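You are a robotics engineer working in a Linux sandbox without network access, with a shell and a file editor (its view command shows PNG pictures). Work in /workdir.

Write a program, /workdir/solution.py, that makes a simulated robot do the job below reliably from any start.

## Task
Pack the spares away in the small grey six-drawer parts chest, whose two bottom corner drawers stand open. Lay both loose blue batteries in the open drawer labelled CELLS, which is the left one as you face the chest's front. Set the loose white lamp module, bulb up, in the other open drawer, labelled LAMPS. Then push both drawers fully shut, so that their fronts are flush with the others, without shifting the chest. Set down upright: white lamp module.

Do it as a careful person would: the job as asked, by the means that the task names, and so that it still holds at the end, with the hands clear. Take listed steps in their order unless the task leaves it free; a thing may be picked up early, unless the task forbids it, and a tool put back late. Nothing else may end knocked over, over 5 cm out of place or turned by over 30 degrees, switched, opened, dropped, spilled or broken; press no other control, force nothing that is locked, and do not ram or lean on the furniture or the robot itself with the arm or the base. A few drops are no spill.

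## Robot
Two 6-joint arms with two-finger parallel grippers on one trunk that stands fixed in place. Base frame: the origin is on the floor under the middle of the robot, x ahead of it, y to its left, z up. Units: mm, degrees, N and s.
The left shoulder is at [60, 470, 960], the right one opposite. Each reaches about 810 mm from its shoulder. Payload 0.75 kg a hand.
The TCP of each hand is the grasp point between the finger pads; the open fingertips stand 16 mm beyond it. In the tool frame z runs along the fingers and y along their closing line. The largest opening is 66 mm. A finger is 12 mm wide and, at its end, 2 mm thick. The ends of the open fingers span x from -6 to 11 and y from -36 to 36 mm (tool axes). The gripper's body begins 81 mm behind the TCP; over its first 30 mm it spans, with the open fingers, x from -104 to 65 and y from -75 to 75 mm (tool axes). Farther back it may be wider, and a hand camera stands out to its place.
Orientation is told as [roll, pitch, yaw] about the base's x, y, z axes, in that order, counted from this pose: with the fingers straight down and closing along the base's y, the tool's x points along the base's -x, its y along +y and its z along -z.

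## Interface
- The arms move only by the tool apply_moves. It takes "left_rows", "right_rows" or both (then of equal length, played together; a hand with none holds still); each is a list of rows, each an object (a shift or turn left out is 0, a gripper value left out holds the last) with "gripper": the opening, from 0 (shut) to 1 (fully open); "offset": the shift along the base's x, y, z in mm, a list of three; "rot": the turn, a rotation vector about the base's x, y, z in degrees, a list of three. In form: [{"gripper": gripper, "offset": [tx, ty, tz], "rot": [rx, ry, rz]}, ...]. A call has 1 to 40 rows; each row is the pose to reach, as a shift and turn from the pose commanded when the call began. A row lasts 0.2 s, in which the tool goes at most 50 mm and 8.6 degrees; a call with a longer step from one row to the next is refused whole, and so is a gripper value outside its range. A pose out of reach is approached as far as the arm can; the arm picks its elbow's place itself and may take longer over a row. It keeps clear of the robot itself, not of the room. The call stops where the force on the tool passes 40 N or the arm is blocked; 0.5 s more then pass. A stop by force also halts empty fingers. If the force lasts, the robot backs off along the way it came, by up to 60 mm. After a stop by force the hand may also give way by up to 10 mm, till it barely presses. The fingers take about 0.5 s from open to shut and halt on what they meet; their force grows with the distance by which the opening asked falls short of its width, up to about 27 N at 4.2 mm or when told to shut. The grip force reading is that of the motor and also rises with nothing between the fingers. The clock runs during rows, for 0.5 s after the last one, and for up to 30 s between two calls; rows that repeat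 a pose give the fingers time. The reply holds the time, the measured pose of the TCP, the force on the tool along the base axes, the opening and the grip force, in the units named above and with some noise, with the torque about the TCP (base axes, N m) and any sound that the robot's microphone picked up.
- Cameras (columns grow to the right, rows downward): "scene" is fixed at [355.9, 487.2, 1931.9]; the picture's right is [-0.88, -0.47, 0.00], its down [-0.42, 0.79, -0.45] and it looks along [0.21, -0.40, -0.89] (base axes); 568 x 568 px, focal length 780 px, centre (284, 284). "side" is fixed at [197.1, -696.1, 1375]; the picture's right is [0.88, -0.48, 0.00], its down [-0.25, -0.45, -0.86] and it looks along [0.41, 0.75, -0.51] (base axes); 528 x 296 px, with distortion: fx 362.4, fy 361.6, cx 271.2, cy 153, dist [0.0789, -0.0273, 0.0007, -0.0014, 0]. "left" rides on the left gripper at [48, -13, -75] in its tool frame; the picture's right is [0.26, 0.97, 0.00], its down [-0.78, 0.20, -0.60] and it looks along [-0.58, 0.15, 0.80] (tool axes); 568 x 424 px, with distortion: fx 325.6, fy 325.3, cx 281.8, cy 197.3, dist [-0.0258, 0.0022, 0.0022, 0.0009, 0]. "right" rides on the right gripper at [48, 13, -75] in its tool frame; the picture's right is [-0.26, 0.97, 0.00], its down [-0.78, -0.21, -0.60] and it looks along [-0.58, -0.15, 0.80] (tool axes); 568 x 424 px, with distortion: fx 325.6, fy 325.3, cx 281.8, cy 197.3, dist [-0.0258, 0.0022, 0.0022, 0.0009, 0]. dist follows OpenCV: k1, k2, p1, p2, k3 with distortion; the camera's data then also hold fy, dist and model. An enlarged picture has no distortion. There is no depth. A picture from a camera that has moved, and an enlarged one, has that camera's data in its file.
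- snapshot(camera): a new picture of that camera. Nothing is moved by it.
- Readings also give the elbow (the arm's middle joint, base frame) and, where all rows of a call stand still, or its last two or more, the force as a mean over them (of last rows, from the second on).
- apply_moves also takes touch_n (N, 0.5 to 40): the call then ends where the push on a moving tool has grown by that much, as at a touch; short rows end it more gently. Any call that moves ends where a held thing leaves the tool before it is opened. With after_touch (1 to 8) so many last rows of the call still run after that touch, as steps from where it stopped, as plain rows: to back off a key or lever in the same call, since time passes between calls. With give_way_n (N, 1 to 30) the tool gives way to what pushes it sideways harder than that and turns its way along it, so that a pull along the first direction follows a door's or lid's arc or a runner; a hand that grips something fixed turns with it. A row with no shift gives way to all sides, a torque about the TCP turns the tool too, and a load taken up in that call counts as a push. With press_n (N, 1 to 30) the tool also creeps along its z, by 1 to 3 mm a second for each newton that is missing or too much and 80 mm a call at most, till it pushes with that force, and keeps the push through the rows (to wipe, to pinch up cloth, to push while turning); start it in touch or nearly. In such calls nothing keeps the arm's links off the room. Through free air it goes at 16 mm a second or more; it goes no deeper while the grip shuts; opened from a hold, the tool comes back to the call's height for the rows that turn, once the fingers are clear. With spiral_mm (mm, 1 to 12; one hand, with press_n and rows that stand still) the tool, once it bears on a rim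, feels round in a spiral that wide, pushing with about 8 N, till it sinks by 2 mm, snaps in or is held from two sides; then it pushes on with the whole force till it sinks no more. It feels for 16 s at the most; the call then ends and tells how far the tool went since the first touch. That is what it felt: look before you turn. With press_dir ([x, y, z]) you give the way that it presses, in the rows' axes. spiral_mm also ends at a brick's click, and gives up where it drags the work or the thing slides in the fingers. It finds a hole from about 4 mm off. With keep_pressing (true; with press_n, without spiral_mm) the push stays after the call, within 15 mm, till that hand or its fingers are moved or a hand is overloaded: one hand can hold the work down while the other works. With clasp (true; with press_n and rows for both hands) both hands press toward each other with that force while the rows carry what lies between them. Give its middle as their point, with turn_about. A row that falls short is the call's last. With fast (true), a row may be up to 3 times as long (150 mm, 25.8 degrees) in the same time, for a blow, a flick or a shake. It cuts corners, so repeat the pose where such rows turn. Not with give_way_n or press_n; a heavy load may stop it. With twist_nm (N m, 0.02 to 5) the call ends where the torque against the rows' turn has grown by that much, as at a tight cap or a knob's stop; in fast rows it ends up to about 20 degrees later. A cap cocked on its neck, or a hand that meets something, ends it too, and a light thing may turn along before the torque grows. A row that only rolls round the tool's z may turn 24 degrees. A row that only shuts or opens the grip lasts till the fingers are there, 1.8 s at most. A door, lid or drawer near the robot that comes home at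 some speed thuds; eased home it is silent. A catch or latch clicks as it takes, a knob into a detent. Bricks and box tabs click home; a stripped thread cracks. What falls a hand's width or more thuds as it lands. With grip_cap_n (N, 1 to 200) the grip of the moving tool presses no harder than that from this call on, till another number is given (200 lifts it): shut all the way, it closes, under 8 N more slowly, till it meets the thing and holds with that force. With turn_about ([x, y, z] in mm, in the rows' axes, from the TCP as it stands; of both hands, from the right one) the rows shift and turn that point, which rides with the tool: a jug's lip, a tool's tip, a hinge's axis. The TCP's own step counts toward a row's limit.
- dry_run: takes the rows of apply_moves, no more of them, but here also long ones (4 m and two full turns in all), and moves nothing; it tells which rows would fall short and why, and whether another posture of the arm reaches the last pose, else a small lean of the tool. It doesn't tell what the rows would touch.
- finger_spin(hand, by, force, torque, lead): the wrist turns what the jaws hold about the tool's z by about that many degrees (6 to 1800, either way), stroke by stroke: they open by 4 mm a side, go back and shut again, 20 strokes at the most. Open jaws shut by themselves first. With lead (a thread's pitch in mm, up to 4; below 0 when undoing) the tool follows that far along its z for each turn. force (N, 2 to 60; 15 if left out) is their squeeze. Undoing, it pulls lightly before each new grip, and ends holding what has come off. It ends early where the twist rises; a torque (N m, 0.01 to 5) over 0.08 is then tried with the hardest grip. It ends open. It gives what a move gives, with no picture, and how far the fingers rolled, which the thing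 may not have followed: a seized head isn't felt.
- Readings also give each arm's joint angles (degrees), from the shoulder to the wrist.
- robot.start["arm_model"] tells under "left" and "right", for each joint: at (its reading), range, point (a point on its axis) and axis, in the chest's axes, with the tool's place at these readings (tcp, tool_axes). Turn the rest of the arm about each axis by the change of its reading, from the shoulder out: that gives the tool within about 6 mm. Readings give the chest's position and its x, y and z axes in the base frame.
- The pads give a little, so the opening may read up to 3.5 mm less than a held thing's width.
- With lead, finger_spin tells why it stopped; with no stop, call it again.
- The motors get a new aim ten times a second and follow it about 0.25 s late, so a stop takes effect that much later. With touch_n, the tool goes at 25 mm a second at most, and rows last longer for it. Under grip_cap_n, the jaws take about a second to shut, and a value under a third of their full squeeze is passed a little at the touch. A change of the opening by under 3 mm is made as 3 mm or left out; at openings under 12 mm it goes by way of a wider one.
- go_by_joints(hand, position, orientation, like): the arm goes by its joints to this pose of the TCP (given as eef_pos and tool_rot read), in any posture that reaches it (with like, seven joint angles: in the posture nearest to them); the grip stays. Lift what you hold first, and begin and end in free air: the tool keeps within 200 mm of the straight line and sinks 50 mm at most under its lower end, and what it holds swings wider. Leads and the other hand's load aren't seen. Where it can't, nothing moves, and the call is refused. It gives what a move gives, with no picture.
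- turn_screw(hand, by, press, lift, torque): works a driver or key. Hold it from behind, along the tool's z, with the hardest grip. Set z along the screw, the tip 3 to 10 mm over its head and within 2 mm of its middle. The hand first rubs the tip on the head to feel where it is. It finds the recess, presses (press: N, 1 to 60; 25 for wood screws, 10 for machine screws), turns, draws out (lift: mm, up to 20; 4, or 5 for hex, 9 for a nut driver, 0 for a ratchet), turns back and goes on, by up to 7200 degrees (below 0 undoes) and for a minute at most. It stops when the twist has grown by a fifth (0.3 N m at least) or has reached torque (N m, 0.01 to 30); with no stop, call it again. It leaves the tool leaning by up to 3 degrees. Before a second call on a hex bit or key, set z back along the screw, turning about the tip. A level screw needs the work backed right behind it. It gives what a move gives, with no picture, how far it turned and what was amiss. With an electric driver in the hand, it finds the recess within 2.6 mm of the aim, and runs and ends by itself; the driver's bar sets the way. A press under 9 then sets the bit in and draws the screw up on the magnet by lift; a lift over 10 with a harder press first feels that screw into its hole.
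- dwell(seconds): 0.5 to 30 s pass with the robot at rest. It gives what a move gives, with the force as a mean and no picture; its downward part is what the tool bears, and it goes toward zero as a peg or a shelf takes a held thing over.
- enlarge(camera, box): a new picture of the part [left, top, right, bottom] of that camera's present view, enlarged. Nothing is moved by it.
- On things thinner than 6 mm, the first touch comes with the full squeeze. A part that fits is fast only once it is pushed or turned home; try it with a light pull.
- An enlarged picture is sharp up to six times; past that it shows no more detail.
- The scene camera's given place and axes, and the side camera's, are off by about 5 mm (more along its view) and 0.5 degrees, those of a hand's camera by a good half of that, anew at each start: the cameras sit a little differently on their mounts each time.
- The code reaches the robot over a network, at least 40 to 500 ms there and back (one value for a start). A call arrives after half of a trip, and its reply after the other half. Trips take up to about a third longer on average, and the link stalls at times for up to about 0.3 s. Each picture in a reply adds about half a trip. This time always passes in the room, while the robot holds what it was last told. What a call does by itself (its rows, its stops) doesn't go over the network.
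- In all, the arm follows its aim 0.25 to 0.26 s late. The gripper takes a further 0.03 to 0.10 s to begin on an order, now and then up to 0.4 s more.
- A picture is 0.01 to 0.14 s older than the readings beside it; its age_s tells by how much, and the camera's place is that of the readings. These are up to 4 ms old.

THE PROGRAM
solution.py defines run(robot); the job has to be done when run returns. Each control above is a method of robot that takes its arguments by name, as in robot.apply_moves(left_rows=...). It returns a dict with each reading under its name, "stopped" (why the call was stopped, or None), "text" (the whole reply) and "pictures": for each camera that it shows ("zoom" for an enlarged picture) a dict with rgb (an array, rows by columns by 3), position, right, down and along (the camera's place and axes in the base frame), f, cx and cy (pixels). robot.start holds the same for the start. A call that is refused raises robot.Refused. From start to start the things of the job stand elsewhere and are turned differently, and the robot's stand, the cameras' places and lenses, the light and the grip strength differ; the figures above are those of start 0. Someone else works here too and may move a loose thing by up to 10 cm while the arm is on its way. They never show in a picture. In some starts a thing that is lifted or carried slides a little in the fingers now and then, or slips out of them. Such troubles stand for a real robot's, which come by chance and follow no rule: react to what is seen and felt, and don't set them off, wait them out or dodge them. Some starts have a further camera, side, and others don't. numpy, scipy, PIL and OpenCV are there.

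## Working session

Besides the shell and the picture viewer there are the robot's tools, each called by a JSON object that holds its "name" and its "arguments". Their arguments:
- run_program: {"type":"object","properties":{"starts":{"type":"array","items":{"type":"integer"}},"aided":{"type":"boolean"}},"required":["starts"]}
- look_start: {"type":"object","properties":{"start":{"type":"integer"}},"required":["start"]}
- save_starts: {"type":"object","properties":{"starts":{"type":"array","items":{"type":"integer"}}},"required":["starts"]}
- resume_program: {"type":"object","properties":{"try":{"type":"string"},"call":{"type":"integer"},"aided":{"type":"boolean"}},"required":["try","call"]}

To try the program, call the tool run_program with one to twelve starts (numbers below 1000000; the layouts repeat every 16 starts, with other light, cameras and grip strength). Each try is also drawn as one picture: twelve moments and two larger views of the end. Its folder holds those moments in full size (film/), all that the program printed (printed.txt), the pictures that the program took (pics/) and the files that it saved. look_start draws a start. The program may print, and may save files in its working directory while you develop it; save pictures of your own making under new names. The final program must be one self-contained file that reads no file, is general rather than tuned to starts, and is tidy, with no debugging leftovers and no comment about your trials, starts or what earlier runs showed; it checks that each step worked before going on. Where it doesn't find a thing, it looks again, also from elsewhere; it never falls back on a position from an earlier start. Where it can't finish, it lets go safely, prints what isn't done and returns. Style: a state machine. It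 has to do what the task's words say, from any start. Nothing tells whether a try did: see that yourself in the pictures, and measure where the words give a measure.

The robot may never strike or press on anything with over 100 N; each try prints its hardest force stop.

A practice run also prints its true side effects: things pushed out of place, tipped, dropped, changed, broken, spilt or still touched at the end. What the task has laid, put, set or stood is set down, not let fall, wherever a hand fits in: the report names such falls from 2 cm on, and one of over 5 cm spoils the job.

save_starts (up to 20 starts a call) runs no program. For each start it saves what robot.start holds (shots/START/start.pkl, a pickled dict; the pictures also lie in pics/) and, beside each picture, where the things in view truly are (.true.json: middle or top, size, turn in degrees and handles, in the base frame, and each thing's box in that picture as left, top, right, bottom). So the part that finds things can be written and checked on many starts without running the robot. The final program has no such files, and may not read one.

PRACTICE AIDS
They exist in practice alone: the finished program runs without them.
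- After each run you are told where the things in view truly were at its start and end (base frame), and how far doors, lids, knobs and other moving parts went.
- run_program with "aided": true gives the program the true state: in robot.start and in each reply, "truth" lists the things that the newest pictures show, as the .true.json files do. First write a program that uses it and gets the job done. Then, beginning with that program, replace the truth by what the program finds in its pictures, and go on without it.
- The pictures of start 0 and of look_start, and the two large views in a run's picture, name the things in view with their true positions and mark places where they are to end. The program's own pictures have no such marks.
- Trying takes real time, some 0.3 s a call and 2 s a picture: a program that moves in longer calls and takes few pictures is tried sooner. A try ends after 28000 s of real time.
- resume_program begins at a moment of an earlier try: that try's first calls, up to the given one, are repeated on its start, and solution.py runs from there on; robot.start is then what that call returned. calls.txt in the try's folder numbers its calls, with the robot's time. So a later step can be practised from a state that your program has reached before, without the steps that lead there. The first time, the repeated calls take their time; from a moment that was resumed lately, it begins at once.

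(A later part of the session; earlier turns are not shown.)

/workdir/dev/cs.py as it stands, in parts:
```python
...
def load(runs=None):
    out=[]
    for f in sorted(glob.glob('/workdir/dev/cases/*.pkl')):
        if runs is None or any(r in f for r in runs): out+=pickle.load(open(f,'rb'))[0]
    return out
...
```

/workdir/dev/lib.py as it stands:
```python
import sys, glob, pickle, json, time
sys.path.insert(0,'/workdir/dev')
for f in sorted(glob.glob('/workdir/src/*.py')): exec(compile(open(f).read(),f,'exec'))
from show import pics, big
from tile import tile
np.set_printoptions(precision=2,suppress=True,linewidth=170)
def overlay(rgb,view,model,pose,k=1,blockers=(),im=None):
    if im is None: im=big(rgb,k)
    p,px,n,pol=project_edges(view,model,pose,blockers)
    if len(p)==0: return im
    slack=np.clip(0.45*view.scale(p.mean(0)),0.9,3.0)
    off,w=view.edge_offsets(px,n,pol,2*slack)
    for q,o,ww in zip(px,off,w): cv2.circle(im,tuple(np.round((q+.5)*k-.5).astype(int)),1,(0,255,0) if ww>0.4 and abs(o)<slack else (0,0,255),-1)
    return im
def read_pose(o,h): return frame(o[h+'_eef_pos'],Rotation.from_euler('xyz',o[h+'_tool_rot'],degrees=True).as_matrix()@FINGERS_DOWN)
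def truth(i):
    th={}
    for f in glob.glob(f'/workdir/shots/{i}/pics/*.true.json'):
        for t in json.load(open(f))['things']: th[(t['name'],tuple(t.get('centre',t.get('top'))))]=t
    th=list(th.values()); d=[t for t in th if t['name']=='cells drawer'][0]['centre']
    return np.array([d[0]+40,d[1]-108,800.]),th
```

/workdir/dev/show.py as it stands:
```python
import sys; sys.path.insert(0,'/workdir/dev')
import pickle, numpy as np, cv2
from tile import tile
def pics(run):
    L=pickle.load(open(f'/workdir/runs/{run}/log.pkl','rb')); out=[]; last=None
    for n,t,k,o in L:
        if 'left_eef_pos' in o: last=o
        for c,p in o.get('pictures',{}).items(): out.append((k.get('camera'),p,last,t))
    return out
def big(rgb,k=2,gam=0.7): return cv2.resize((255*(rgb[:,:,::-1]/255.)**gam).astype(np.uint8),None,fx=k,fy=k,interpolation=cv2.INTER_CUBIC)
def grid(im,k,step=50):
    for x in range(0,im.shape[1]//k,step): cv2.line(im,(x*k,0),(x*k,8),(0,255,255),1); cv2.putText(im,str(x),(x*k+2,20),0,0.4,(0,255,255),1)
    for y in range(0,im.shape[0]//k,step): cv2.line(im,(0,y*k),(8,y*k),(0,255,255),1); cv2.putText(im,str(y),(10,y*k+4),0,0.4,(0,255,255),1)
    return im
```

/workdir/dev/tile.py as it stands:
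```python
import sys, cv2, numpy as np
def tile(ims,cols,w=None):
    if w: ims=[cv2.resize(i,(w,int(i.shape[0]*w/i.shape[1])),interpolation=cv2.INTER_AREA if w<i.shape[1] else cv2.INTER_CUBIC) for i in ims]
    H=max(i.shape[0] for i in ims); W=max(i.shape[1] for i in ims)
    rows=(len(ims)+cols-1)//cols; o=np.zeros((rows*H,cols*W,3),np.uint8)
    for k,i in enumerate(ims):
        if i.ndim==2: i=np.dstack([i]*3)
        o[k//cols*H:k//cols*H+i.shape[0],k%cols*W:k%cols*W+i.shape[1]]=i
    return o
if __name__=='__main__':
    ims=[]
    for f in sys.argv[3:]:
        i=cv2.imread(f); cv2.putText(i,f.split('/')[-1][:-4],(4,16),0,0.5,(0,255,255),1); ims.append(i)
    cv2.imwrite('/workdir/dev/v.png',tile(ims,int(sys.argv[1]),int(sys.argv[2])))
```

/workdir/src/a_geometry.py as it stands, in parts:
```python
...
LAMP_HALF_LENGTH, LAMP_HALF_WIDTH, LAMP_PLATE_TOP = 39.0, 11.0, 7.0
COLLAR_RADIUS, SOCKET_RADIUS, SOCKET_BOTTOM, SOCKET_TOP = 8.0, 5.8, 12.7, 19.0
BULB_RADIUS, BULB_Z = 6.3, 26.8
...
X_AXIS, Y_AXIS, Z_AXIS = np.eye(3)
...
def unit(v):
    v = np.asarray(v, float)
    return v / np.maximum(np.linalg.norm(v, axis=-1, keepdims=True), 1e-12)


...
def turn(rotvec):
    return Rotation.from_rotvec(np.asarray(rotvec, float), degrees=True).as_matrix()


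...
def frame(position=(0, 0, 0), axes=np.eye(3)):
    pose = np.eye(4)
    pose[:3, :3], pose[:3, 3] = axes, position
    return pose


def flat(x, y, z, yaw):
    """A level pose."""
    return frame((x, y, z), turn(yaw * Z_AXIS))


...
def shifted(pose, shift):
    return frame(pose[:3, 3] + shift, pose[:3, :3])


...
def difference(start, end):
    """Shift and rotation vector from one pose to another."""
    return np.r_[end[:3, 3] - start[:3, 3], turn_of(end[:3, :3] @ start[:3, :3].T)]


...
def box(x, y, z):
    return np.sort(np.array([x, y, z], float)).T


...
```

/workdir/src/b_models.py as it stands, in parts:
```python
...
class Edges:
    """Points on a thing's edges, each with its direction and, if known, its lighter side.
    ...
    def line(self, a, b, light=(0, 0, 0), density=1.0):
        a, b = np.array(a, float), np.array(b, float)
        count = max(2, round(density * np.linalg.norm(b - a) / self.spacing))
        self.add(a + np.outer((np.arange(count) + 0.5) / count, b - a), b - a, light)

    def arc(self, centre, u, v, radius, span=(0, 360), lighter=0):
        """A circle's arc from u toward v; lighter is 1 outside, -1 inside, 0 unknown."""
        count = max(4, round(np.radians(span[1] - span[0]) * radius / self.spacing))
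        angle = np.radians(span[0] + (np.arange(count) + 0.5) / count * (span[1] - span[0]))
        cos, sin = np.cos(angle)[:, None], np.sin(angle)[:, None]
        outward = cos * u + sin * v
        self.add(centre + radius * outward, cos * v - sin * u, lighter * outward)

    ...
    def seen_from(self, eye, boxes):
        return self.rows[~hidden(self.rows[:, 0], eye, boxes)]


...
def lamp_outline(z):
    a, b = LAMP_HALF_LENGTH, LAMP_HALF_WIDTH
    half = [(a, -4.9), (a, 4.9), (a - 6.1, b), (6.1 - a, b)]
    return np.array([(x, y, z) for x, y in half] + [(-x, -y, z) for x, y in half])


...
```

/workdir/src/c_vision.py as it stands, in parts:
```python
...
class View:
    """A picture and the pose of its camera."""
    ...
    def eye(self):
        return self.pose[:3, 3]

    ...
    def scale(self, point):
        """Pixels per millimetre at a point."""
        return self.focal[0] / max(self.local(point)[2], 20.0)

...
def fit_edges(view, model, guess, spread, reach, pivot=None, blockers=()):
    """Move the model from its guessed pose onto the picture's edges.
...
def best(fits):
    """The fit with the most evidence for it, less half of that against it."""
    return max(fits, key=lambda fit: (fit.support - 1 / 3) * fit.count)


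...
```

View /workdir/dev/v.png

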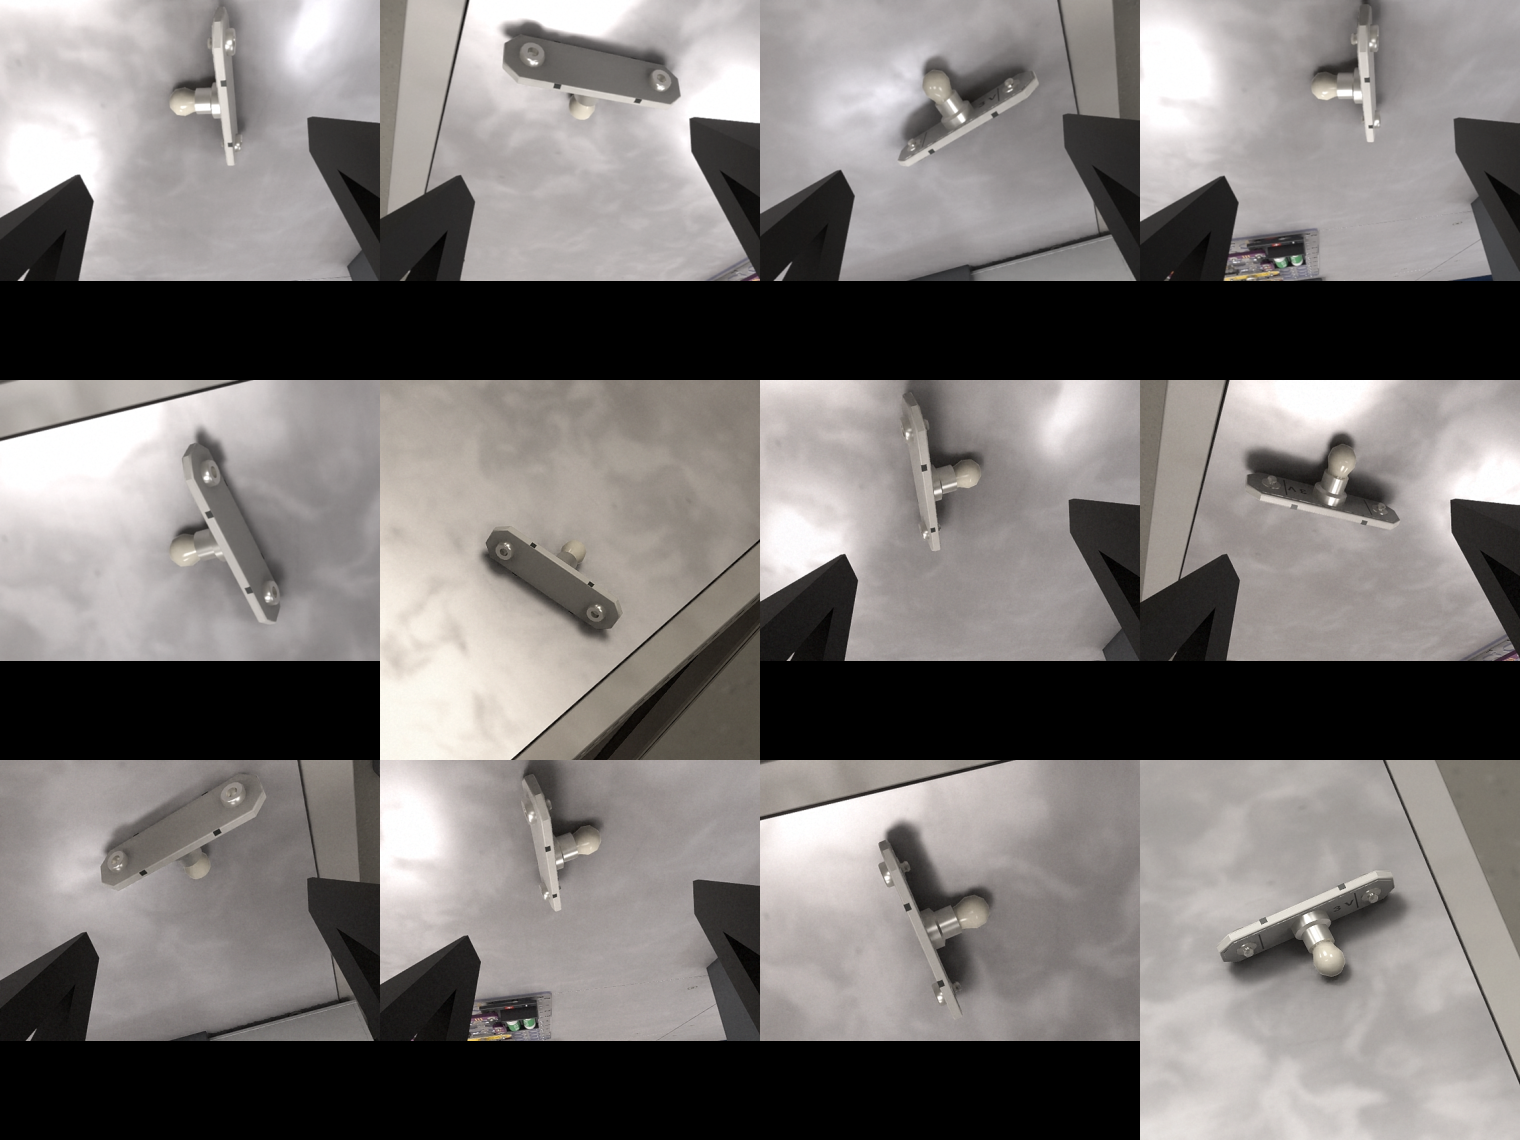

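```bash
cd /workdir; grep -l "left the tool" runs/*/printed.txt runs/*/trace.txt runs/*/calls.txt 2>/dev/null; grep -h "held slid" runs/*/trace.txt | awk '{print $3}' | sort -n | tail -12 | tr '\n' ' '; echo; cat dev/t_lamp.py; cat dev/t_held.py; cat dev/cs.py; ls dev/cases
```

```text
runs/011_start6/printed.txt
runs/011_start6/trace.txt
7.9 8.1 8.9 9.7 9.8 9.9 10.0 10.1 10.7 11.9 12.5 13.8 
import lib
from cs import *
G=lamp_model.__globals__
def err(p,T):
    t=min(T,key=lambda t:np.linalg.norm(t[:3,3]-p[:3,3])); d=p[:3,3]-t[:3,3]
    return np.r_[d,wrap(yaw_of(p)-yaw_of(t),180)]
G['BOTTOM']=float(sys.argv[1]); R={}; F={}
for f in sorted(glob.glob('/workdir/dev/cases/*.pkl')):
  for c in pickle.load(open(f,'rb'))[0]:
    T=trues(c,'lamp module')
    if c['kind']!='LAMP' or not T: continue
    key=(c['camera'],c['zoom']); o=find_lamps(mkview(c),*c['args'])
    old=[y for y in c['out'] if np.linalg.norm(err(y[0],T)[:3])<12]; new=[x for x in o if np.linalg.norm(err(x.pose,T)[:3])<12]
    if old or new: R.setdefault(key,[]).append([old[0][1] if old else 0,new[0].support if new else 0,np.linalg.norm(err(old[0][0],T)[:3]) if old else np.nan,np.linalg.norm(err(new[0].pose,T)[:3]) if new else np.nan])
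    F.setdefault(key,[]).append([max([y[1] for y in c['out'] if np.linalg.norm(err(y[0],T)[:3])>=12],default=0),max([x.support for x in o if np.linalg.norm(err(x.pose,T)[:3])>=12],default=0)])
for k in R: a=np.array(R[k]); print(k,len(a),'old s, new s, old e, new e: mean',np.nanmean(a,0),'min',np.nanmin(a,0)[:2],'max',np.nanmax(a,0)[2:],'false',np.max(F[k],0))
from cs import *
rng=np.random.default_rng(0)
def err(p,T):
    t=min(T,key=lambda t:np.linalg.norm(t[:3,3]-p[:3,3])); d=p[:3,3]-t[:3,3]
    return np.r_[d@t[:3,0],d@t[:3,1],d[2],wrap(yaw_of(p)-yaw_of(t),180),np.degrees(np.arcsin(p[2,0]))],t
for kind,name,f in (('held BATTERY','battery',lambda v,g:find_held(v,cell_model,g,c['width'])),('held LAMP','lamp module',lambda v,g:find_held(v,lamp_model,g,c['width']))):
  out=[]
  for fn in sorted(glob.glob('/workdir/dev/cases/*.pkl')):
    for c in pickle.load(open(fn,'rb'))[0]:
        T=trues(c,name)
        if c['kind']!=kind or not T: continue
        v=mkview(c); v.usable[3:-3,3:-3]=1
        t=err(c['arm']@c['out'][0][0],T)[1]; g=inverse(c['arm'])@t
        ref=f(v,g); e=err(c['arm']@ref.pose,T)[0]; bad=0
        for k in range(4):
            step=rng.normal(size=6)*(2.5,0.5,2,1,9,1); o=f(v,motion(step,12*Z_AXIS)@ref.pose)
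            P=CELL_POINTS if name=='battery' else LAMP_POINTS
            d=np.linalg.norm(carry(o.pose,P)[:,None]-carry(ref.pose,P),axis=2).min(1).max()
            if d>3: bad+=1; print('      off %.1f s%.2f'%(d,o.support),step.round(0))
        out.append((ref.support,*e[:4]))
        if bad or np.abs(e[:3]).max()>3 or ref.support<0.7: print(c['run'][4:],c['call'],'s%.2f n%d'%(ref.support,ref.count),e.round(1),bad)
  out=np.array(out); print(kind,len(out),'mean',out.mean(0),'sd',out.std(0))
from lib import *
def load(runs=None):
    out=[]
    for f in sorted(glob.glob('/workdir/dev/cases/*.pkl')):
        if runs is None or any(r in f for r in runs): out+=pickle.load(open(f,'rb'))[0]
    return out
def mkview(c):
    v=View(c['picture']); v.pose=c['pose'].copy(); v.usable=c['usable'].copy(); return v
def trues(c,name):
    return [flat(*(np.array(t['centre'])-c['O']-(0,0,16.3*(name!='battery'))),t['yaw']) for t in c['truth'] or [] if t['name']==name]
009_start1.pkl
010_start0.pkl
010_start10.pkl
010_start13.pkl
010_start2.pkl
010_start4.pkl
010_start9.pkl
011_start15.pkl
011_start6.pkl
```

```bash
cd /workdir; grep -n -B12 -A6 "left the tool" runs/011_start6/trace.txt | cut -c1-170; grep -H "held slid" runs/01[01]*/trace.txt | awk '$4>4.5' | cut -c6-170
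```

```text
76-      fits [0.74, 0.31, 0.31]
77-      fits [0.91]
78-   spot right ['(-50 -212 0) est-true (-1.0 0.2 0.3) yaw 0 tilt 0']
79-[76 124s] AIM lamp module
80-   grasp  c0.6 tip(-51 -208 14) ang(99 18 0) d530 o32 target (-50 -212 0) 108
81-      fits [0.86]
82-   sight True (-49.8 -213.1 2.3) 107  est-true (-0.8 -0.6 2.5) yaw -1 tilt 0
83-[78 132s] GRIP lamp module
84-      fits [0.83]
85-   sight True (-49.8 -211.6 0.3) 108  est-true (-0.7 0.5 0.6) yaw -0 tilt 0
86-   miss (-0.4 -0.6 -0.4)
87-   width 15.0
88:   EXC Blocked('stopped in row 10 (right hand): the held thing left the tool; the commanded pose is now the measured one')
89-[84 143s] RECOVER lamp module
90-   width 8.0
91-[87 147s] CHECK_DRAWER lamp module
92-      fits [0.21, 0.2, 0.2, 0.19]
93-   spot right []
94-      fits [0.41, 0.36]
010_start0/trace.txt:   held slid 12.5 (5.9 -0.1 5.1) (-0.74 0.01 0.67) w 13.2  est-true (-0.7 0.2 1.6) yaw -0 tilt 5
010_start0/trace.txt:   held slid 9.7 (0.5 0.4 11.6) (-0.69 0.07 0.72) w 13.2  est-true (7.3 -0.7 -1.8) yaw 3 tilt 11
010_start0/trace.txt:   held slid 10.1 (6.1 -0.2 4.7) (-0.74 0.01 0.67) w 13.2  est-true (-1.1 0.7 1.1) yaw -0 tilt 11
010_start0/trace.txt:   held slid 9.9 (0.6 0.3 11.4) (-0.69 0.08 0.72) w 13.2  est-true (6.7 -1.2 -1.9) yaw 3 tilt 11
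010_start0/trace.txt:   held slid 10.0 (6.2 -0.2 4.5) (-0.74 0.01 0.67) w 13.2  est-true (-1.4 0.6 1.0) yaw 0 tilt 11
010_start0/trace.txt:   held slid 8.9 (1.3 0.1 10.4) (-0.69 0.08 0.72) w 13.2  est-true (5.8 -0.6 -0.8) yaw 4 tilt 10
010_start0/trace.txt:   held slid 6.7 (2.6 0.6 7.0) (0.60 -0.07 -0.80) w 13.2  est-true (3.0 0.5 1.3) yaw -178 tilt 10
010_start0/trace.txt:   held slid 7.9 (7.2 -0.6 1.0) (0.61 -0.08 -0.79) w 13.2  est-true (-4.3 0.3 3.3) yaw -177 tilt 1
010_start0/trace.txt:   held slid 6.1 (10.6 -1.6 -4.0) (0.61 -0.09 -0.79) w 13.2  est-true (-10.1 0.1 4.9) yaw -177 tilt 1
010_start4/trace.txt:   held slid 10.7 (0.9 0.0 11.3) (0.82 -0.02 -0.57) w 13.0  est-true (1.5 1.0 1.1) yaw 1 tilt 1
010_start9/trace.txt:   held slid 8.1 (-4.3 -0.3 16.4) (-0.68 0.10 0.72) w 12.9  est-true (0.3 3.7 1.6) yaw 6 tilt 2
010_start9/trace.txt:   held slid 13.8 (-8.5 2.2 21.7) (-0.72 0.12 0.69) w 12.9  est-true (11.2 -6.0 -3.9) yaw 7 tilt 0
010_start9/trace.txt:   held slid 5.2 (12.8 0.1 27.3) (-0.89 -0.17 0.43) w 10.7  est-true (-0.7 -0.7 0.2) yaw 180 tilt 0
011_start5/trace.txt:   held slid 4.9 (2.2 -0.1 9.3) (-0.92 0.00 0.39) w 12.9  est-true (-0.4 0.6 1.5) yaw 0 tilt 2
011_start5/trace.txt:   held slid 5.5 (6.7 0.1 30.1) (0.66 0.71 -0.26) w 10.8  est-true (-0.3 -0.6 0.6) yaw -180 tilt 0
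011_start6/trace.txt:   held slid 5.4 (1.5 -0.1 9.7) (-0.87 -0.00 0.49) w 13.0  est-true (-2.1 0.1 2.0) yaw 0 tilt 5
011_start6/trace.txt:   held slid 11.9 (14.4 0.1 29.2) (-0.88 0.13 0.46) w 10.6  est-true (-0.4 0.3 -2.6) yaw -0 tilt 3
011_start6/trace.txt:   held slid 9.8 (11.3 0.0 28.3) (-0.95 0.15 0.29) w 10.6  est-true (-0.5 0.3 -0.5) yaw 1 tilt 3
011_start9/trace.txt:   held slid 5.1 (12.2 0.1 28.0) (-0.88 -0.19 0.44) w 10.9  est-true (-0.1 0.2 0.1) yaw 180 tilt 0
```

```bash
cd /workdir; for f in runs/0{09,10,11,12}*/trace.txt; do echo -n "$(dirname $f | cut -c6-): "; awk '/GRIP lamp/{g=1} g&&/sight /{s=$0} g&&/miss/{m=$0} g&&/width/{print s, m, $0; g=0}' $f | sed 's/  */ /g; s/sight True//' | tr '\n' '|' ; echo; done; sed -n 82,90p runs/011_start6/calls.txt | cut -c1-300
```

```text
009_start1:   (-8.9 -294.0 0.9) 168 est-true (1.1 0.0 1.2) yaw 0 tilt 0 miss (0.2 0.6 -0.4) width 14.8|
010_start0:   (-59.7 -324.5 0.6) 26 est-true (0.3 -0.4 0.9) yaw -180 tilt 0 miss (0.0 0.1 -0.5) width 15.0|
010_start10:   (-25.8 -329.5 0.1) 113 est-true (0.3 -1.5 0.4) yaw 0 tilt 0 miss (-0.3 0.1 0.6) width 14.8|
010_start13:   (-79.5 -193.9 0.4) 126 est-true (-0.6 1.2 0.7) yaw -180 tilt 0 miss (-1.1 -0.5 0.3) width 11.1|
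010_start2:   (-45.0 -363.3 -0.2) 134 est-true (0.0 -0.4 0.1) yaw 180 tilt 0 miss (1.0 0.4 -0.3) width 15.2|
010_start4:   (47.4 -282.4 0.5) -3 est-true (0.4 -0.4 0.8) yaw -180 tilt 0 miss (-0.1 0.4 0.4) width 10.7|
010_start9:   (-81.4 -271.6 0.2) 7 est-true (-0.3 -0.6 0.5) yaw 180 tilt 0 miss (0.1 0.6 -0.2) width 10.7|
011_start15:   (-14.1 -213.3 -0.3) 100 est-true (-1.0 0.6 0.0) yaw 1 tilt 0 miss (0.2 -0.5 -0.1) width 10.9|
011_start16:   (-59.9 -324.9 0.7) 26 est-true (0.1 -0.8 1.0) yaw -180 tilt 0 miss (-0.1 -0.6 0.5) width 10.9|
011_start26:   (-25.0 -330.2 0.6) 113 est-true (1.2 -2.2 0.9) yaw 0 tilt 0 miss (1.0 -0.0 0.5) width 15.2|
011_start30:   (-101.6 -323.2 0.2) 142 est-true (1.6 -1.2 0.5) yaw -0 tilt 0 miss (-0.0 -1.0 -0.7) width 14.9|
011_start5:   (18.5 -346.6 0.5) 96 est-true (-0.4 -0.6 0.8) yaw 180 tilt 0 miss (-0.4 -0.2 -0.3) width 15.0|
011_start6:   (-49.8 -211.6 0.3) 108 est-true (-0.7 0.5 0.6) yaw -0 tilt 0 miss (-0.4 -0.6 -0.4) width 15.0|  (-48.2 -221.3 0.3) 107 est-true (-1.1 -0.2 0.6) yaw -0 tilt 0 miss (1.0 -0.6 0.8) width 13.4|
011_start8:   (34.6 -307.6 0.5) 110 est-true (1.5 0.3 0.8) yaw -180 tilt 0 miss (-0.6 -0.7 -0.4) width 15.0|
011_start9:   (-81.1 -271.5 0.1) 7 est-true (-0.1 -0.5 0.4) yaw 180 tilt 0 miss (0.3 0.1 0.2) width 10.9|
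012_start17:   (-55.8 -215.9 1.2) 2 est-true (-1.8 -1.9 1.5) yaw 180 tilt 0 miss (-0.2 -0.2 -1.2) width 14.9|
012_start19:   (-25.7 -243.9 0.4) 57 est-true (0.3 -0.9 0.7) yaw -180 tilt 0 miss (-0.7 -0.6 -0.9) width 14.8|
012_start25:   (-81.9 -270.2 -0.1) 7 est-true (-0.9 0.8 0.2) yaw 180 tilt 0 miss (-0.4 0.0 -0.8) width 15.0|
82 137.8 s apply_moves
83 140.2 s apply_moves
84 143.3 s apply_moves
85 144.9 s dwell
86 146.6 s apply_moves
87 147.4 s go_by_joints
88 152.6 s apply_moves
89 152.8 s snapshot
90 156.7 s apply_moves
```

```bash
cd /workdir; for f in runs/0{09,10,11}*/trace.txt; do echo -n "$(dirname $f | cut -c6-): "; awk '/GRIP lamp/{g=1} /CHECK_DRAWER lamp/{g=0} g&&/width/{printf "W%s ", $2} g&&/held slid/{printf "[slid %s w %s tilt %s] ", $3,$11,$NF}' $f ; echo; done; cat dev/dim4.py | head -40
```

```text
009_start1: W14.8 [slid 3.9 w 14.8 tilt 1] [slid 1.4 w 14.8 tilt 4] W23.8 
010_start0: W15.0 [slid 1.5 w 15.0 tilt 1] [slid 1.0 w 15.0 tilt 2] W24.0 
010_start10: W14.8 [slid 2.0 w 14.8 tilt 1] [slid 4.0 w 14.8 tilt 2] [slid 1.0 w 14.8 tilt 2] [slid 0.5 w 14.8 tilt 7] W23.9 
010_start13: W11.1 [slid 0.8 w 11.1 tilt 1] [slid 1.2 w 11.1 tilt 1] W20.0 
010_start2: W15.2 [slid 3.7 w 15.2 tilt 0] [slid 1.0 w 15.2 tilt 4] W24.0 
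010_start4: W10.7 [slid 4.3 w 10.7 tilt 1] [slid 2.2 w 10.7 tilt 4] W19.7 
010_start9: W10.7 [slid 5.2 w 10.7 tilt 0] [slid 0.9 w 10.7 tilt 3] W19.7 
011_start15: W10.9 [slid 2.3 w 10.9 tilt 1] [slid 1.4 w 10.9 tilt 2] W19.9 
011_start16: W10.9 [slid 3.9 w 10.9 tilt 1] [slid 2.0 w 10.9 tilt 3] W20.1 
011_start26: W15.2 [slid 1.7 w 15.2 tilt 0] [slid 2.9 w 15.2 tilt 2] W24.1 
011_start30: W14.9 [slid 3.8 w 14.9 tilt 1] [slid 0.9 w 14.9 tilt 4] W23.9 
011_start5: W15.0 [slid 5.5 w 10.8 tilt 0] [slid 1.0 w 10.8 tilt 2] W19.9 
011_start6: W15.0 W8.0 W13.4 [slid 3.9 w 10.7 tilt 4] [slid 11.9 w 10.6 tilt 3] [slid 9.8 w 10.6 tilt 3] [slid 0.4 w 10.6 tilt 1] W19.5 
011_start8: W15.0 [slid 3.8 w 15.0 tilt 0] [slid 0.9 w 15.0 tilt 2] W23.8 
011_start9: W10.9 [slid 5.1 w 10.9 tilt 0] [slid 1.1 w 10.9 tilt 4] W19.7 
__name__='x'; exec(open('/workdir/dev/dim3.py').read())
P5=pics('005_start2'); P2=pics('002_start10'); P4=pics('004_start11')
items=[];rg=[];ims=[]
for c,p,o,t in [x for x in P5 if x[3] in('bat',) and 'dist' not in x[1]]+[P2[1],P4[14],P4[15],P4[10]]+[x for x in P5 if x[3]=='finger'][:1]:
    v=View(p)
    for g in blue_spots(v,807):
        if g[0,3]>800: continue
        F=max([fit_edges(v,cell_model,g@flat(0,0,0,a)@flat(6,0,0,b),(8,8,8,3,3,15),4*v.scale(g[:3,3])) for a in (0,180) for b in (-15,0,15)],key=lambda f:f.support)
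        F=fit_edges(v,cell_model,F.pose,(8,8,8,3,3,8),2*v.scale(F.pose[:3,3]))
        print(F.pose[:3,3],yaw_of(F.pose).round(1),round(F.support,2),F.count)
        if F.support>.6: items.append((v,F.pose,None)); rg.append(p['rgb'])
def cell(d,a,eye):
    bl,Lp,Lm,rp,rm=d; R=7.0; e=E2(1); dist=np.hypot(eye[1],eye[2]); up=unit(eye*(0,1,1)); side=np.cross(X_AXIS,up); limb=np.degrees(np.arccos(R/dist))
    for an in np.radians((-limb,limb)):
        rim=R*(np.cos(an)*up+np.sin(an)*side); e.ln(rim-23*X_AXIS,rim+23*X_AXIS,30)
    e.ar(bl*X_AXIS,up,side,R,14,(-.9*limb,.9*limb))
    for s,L,r in((1,Lp,rp),(-1,Lm,rm)):
        facing=eye[0]*s>24
        e.ar(s*L*X_AXIS,up,side,r,14,(100,260) if facing else (-.9*limb,.9*limb))
    return e.rows
d,Ts=bundle(items,cell,[11.5,24.4,24.4,6.9,6.9],'bl Lp Lm rp rm'.split(),np.array([5,5,5,3,3,9.]),rs=(5,4,3,3,2.5))
for (v,_,_),T,r in zip(items,Ts,rg):
    u=v.project(T[:3,3]); h=int(v.scale(T[:3,3])*32); k=max(1,int(round(140/h))); im=overlay(r,v,lambda eye:cell(d,None,eye),T,k); u=(u*k).astype(int); h*=k
    ims.append(cv2.resize(im[max(0,u[1]-h):u[1]+h,max(0,u[0]-h):u[0]+h],(280,280)))
# fingers
items=[];rg=[]
for (c,p,o,t) in [x for x in P5 if x[3]=='finger']+[P2[3],P4[14],P4[15],P4[16],P4[17]]:
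    v=View(p); v.pose=inverse(read_pose(o,c))@v.pose; w=o[c+'_gripper_width']
    F=max([fit_edges(v,fingers_model(w),frame(s),(3,3,3,.3,.3,.3),6*v.scale(np.zeros(3)),pivot=v.eye) for s in [(0,0,0),(0,4,0),(0,-4,0),(3,0,0),(-3,0,0)]],key=lambda f:f.support)
    items.append((v,F.pose,w)); rg.append(p['rgb'])
def fing(d,w,eye):
    hx,sx,sy,ox,oy,t,g=d; e=E2(1)
    for side in (-1,1):
        c=lambda x,y,z: np.array([x,side*(w/2+y+g),z])
        e.ln(c(-hx,0,16),c(hx,0,16),16,Z_AXIS); e.ln(c(-hx,0,16),c(-hx-30*sx,30*sy,-14),24,-X_AXIS); e.ln(c(hx,t,16),c(hx+20*ox,t+20*oy,-4),20,side*Y_AXIS)
    return e.rows
d,Ts=bundle(items,fing,[5.2,.33,.07,.33,.5,1,0],'hx sx sy ox oy t g'.split(),np.array([3,3,3,.3,.3,.3]),sd=np.array([1,.1,.1,.02,.1,1,1]),rs=(14,10,6,4,3,3,2.5))
for (v,_,w),T,r in zip(items,Ts,rg): print(w,difference(np.eye(4),T))
im2=[overlay(r,v,lambda eye:fing(d,w,eye),T)[:421] for (v,_,w),T,r in zip(items,Ts,rg)]
cv2.imwrite('dev/v.png',tile([tile(ims[:6],6),tile([im2[i] for i in (0,2,4)],3)],1)[:,:1704])
```

```bash
cd /workdir/dev; cat > dim5.py <<'E'
from lib import *
TIPPED=frame((0,0,12.4),turn(104*X_AXIS))
items=[]
for r,O in (('012_start19',(605,50,800)),('012_start25',(655,-50,800))):
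    V=pickle.load(open(f'/workdir/runs/{r}/views.pkl','rb'))
    t=[t for t in V[0]['truth'] if t['name']=='lamp module'][0]
    for k in (0,1,2,3,5,7,9,11):
        v=View(V[k]['picture']); v.pose=V[k]['pose']; v.usable=V[k]['usable']
        g=flat(*(np.array(t['centre'])-O)[:2],0,t['yaw'])@TIPPED@frame((0,0,-16.3)); g[2,3]=12.4
        items.append((v,g,V[k]['picture']['rgb']))
def model(pb,fr,fz):
    def m(eye):
        edges = Edges(1.5)
        sight = unit(eye - BULB_Z * Z_AXIS)
        side = unit(np.cross(Z_AXIS, sight + 1e-6 * X_AXIS))
        steep = abs(sight[2]) > 0.85
        for z in (LAMP_PLATE_TOP, pb) if sight[2] < 0.35 else (LAMP_PLATE_TOP,):
            corners = lamp_outline(z)
            for a, b in zip(corners, np.roll(corners, -1, 0)):
                edges.line(a, b, density=0.6 if np.linalg.norm(b - a) > 20 else 1.2)
        for s in (-1, 1):
            if eye[2]<-5: edges.arc(np.array([s * 28.2, 0, fz]), X_AXIS, Y_AXIS, fr)
            if sight[2] > 0.2:
                for x, light in ((21.3, -1), (21.8, 1)):
                    edges.line((s * x, -7.5, 7.4), (s * x, 7.5, 7.4), s * light * X_AXIS, density=0.7)
                edges.arc(np.array([s * 28.2, 0, 7.45]), X_AXIS, Y_AXIS, 4.4)
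        if not steep:
            for radius, z in ((COLLAR_RADIUS, 11.5), (SOCKET_RADIUS, SOCKET_BOTTOM)):
                edges.arc(z * Z_AXIS, np.cross(side, Z_AXIS), side, radius, (-85, 85))
        edges.rows = edges.seen_from(eye, [box((-4, 4), (-4, 4), (7, BULB_Z + 5))])
        edges.arc(BULB_Z * Z_AXIS, np.cross(sight, side), side, BULB_RADIUS, (0, 360) if steep else (-110, 110))
        if not steep:
            for rim in (SOCKET_RADIUS * side, -SOCKET_RADIUS * side):
                edges.line(rim + SOCKET_BOTTOM * Z_AXIS, rim + SOCKET_TOP * Z_AXIS)
        return edges.seen_from(eye, [box((-39, 39), (-4.9, 4.9), (pb, LAMP_PLATE_TOP)), box((-33, 33), (-11, 11), (pb, LAMP_PLATE_TOP))])
    return m
def fitall(m):
    out=[]
    for v,g,r in items:
        s=v.scale(g[:3,3])
        f=best(fit_edges(v,m,shifted(g,d),(4,4,2,2,1.5,4),k*s) for k in (1.5,4) for d in ((0,0,0),(0,2.5,0),(0,-2.5,0)))
        out.append(fit_edges(v,m,f.pose,(3,3,2,1,1,3),s))
    return out
for pb,fr,fz in ((0,4.6,0),(2.5,4.6,0),(3,4.6,0),(3.5,4.6,0),(4,4.6,0),(3,4.2,0),(3,5,0),(3,4.6,1)):
    F=fitall(model(pb,fr,fz)); print(pb,fr,fz,np.mean([f.support for f in F]).round(3),np.array([f.support for f in F]))
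m=model(3,4.6,0); F=fitall(m)
for f,(v,g,r) in zip(F,items): print(difference(g,f.pose),f.count)
cv2.imwrite('v.png',tile([overlay(r,v,m,f.pose)[:424] for f,(v,g,r) in zip(F,items)][:4]+[overlay(r,v,m,f.pose)[:424] for f,(v,g,r) in zip(F,items)][8:10],3))
E
python3 dim5.py
```

```text
0 4.6 0 0.39 [0.12 0.12 0.2  0.11 0.1  0.15 0.14 0.12 0.59 0.75 0.56 0.59 0.64 0.58 0.54 0.93]
2.5 4.6 0 0.443 [0.13 0.12 0.18 0.12 0.12 0.16 0.13 0.12 0.69 0.78 0.8  0.7  0.71 0.73 0.66 0.93]
3 4.6 0 0.494 [0.13 0.12 0.2  0.12 0.12 0.16 0.13 0.13 0.81 0.85 0.85 0.85 0.83 0.84 0.83 0.93]
3.5 4.6 0 0.481 [0.12 0.12 0.17 0.12 0.11 0.16 0.13 0.13 0.77 0.9  0.82 0.81 0.85 0.75 0.81 0.93]
4 4.6 0 0.444 [0.13 0.13 0.17 0.12 0.11 0.16 0.13 0.13 0.69 0.84 0.74 0.7  0.72 0.7  0.71 0.93]
3 4.2 0 0.494 [0.13 0.12 0.19 0.13 0.12 0.16 0.13 0.13 0.82 0.85 0.84 0.85 0.83 0.84 0.83 0.93]
3 5 0 0.486 [0.12 0.12 0.18 0.13 0.12 0.16 0.13 0.13 0.79 0.85 0.8  0.84 0.83 0.83 0.82 0.93]
3 4.6 1 0.478 [0.13 0.12 0.19 0.12 0.12 0.16 0.13 0.13 0.8  0.85 0.77 0.81 0.83 0.81 0.76 0.93]
[ 0.47 -1.6  -0.04  0.08  0.04 -1.12] 229
[-1.95  1.59 -0.81 -0.58 -0.45 -0.06] 255
[-1.51  5.21 -0.35 -0.46  0.42  0.35] 213
[ 1.   -1.74  0.15 -0.33 -0.07 -0.52] 229
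[-0.79 -0.1   0.17  0.91  0.1  -0.8 ] 194
[ 0.1  -1.    0.46  1.31  0.13  0.31] 164
[ 0.62 -2.07  0.58  0.69  0.17  1.43] 230
[-1.01  3.98 -0.25  2.45  0.15 -0.2 ] 258
[ 0.9  -0.92 -0.68  0.32  0.08  0.32] 229
[-0.16 -2.36 -0.94  0.39 -0.1   0.73] 254
[-0.43  0.3  -0.8   0.77  0.01  0.39] 212
[ 1.38 -1.19 -0.3   0.2   0.43  0.18] 230
[ 0.75 -0.76 -1.5  -0.52  0.08  0.15] 208
[ 0.8  -0.99 -2.8   0.13  0.53  0.43] 162
[ 1.45  0.36 -2.43  0.82 -0.16  0.34] 227
[ 0.07 -2.94 -2.3   0.23 -0.37  0.72] 208
```

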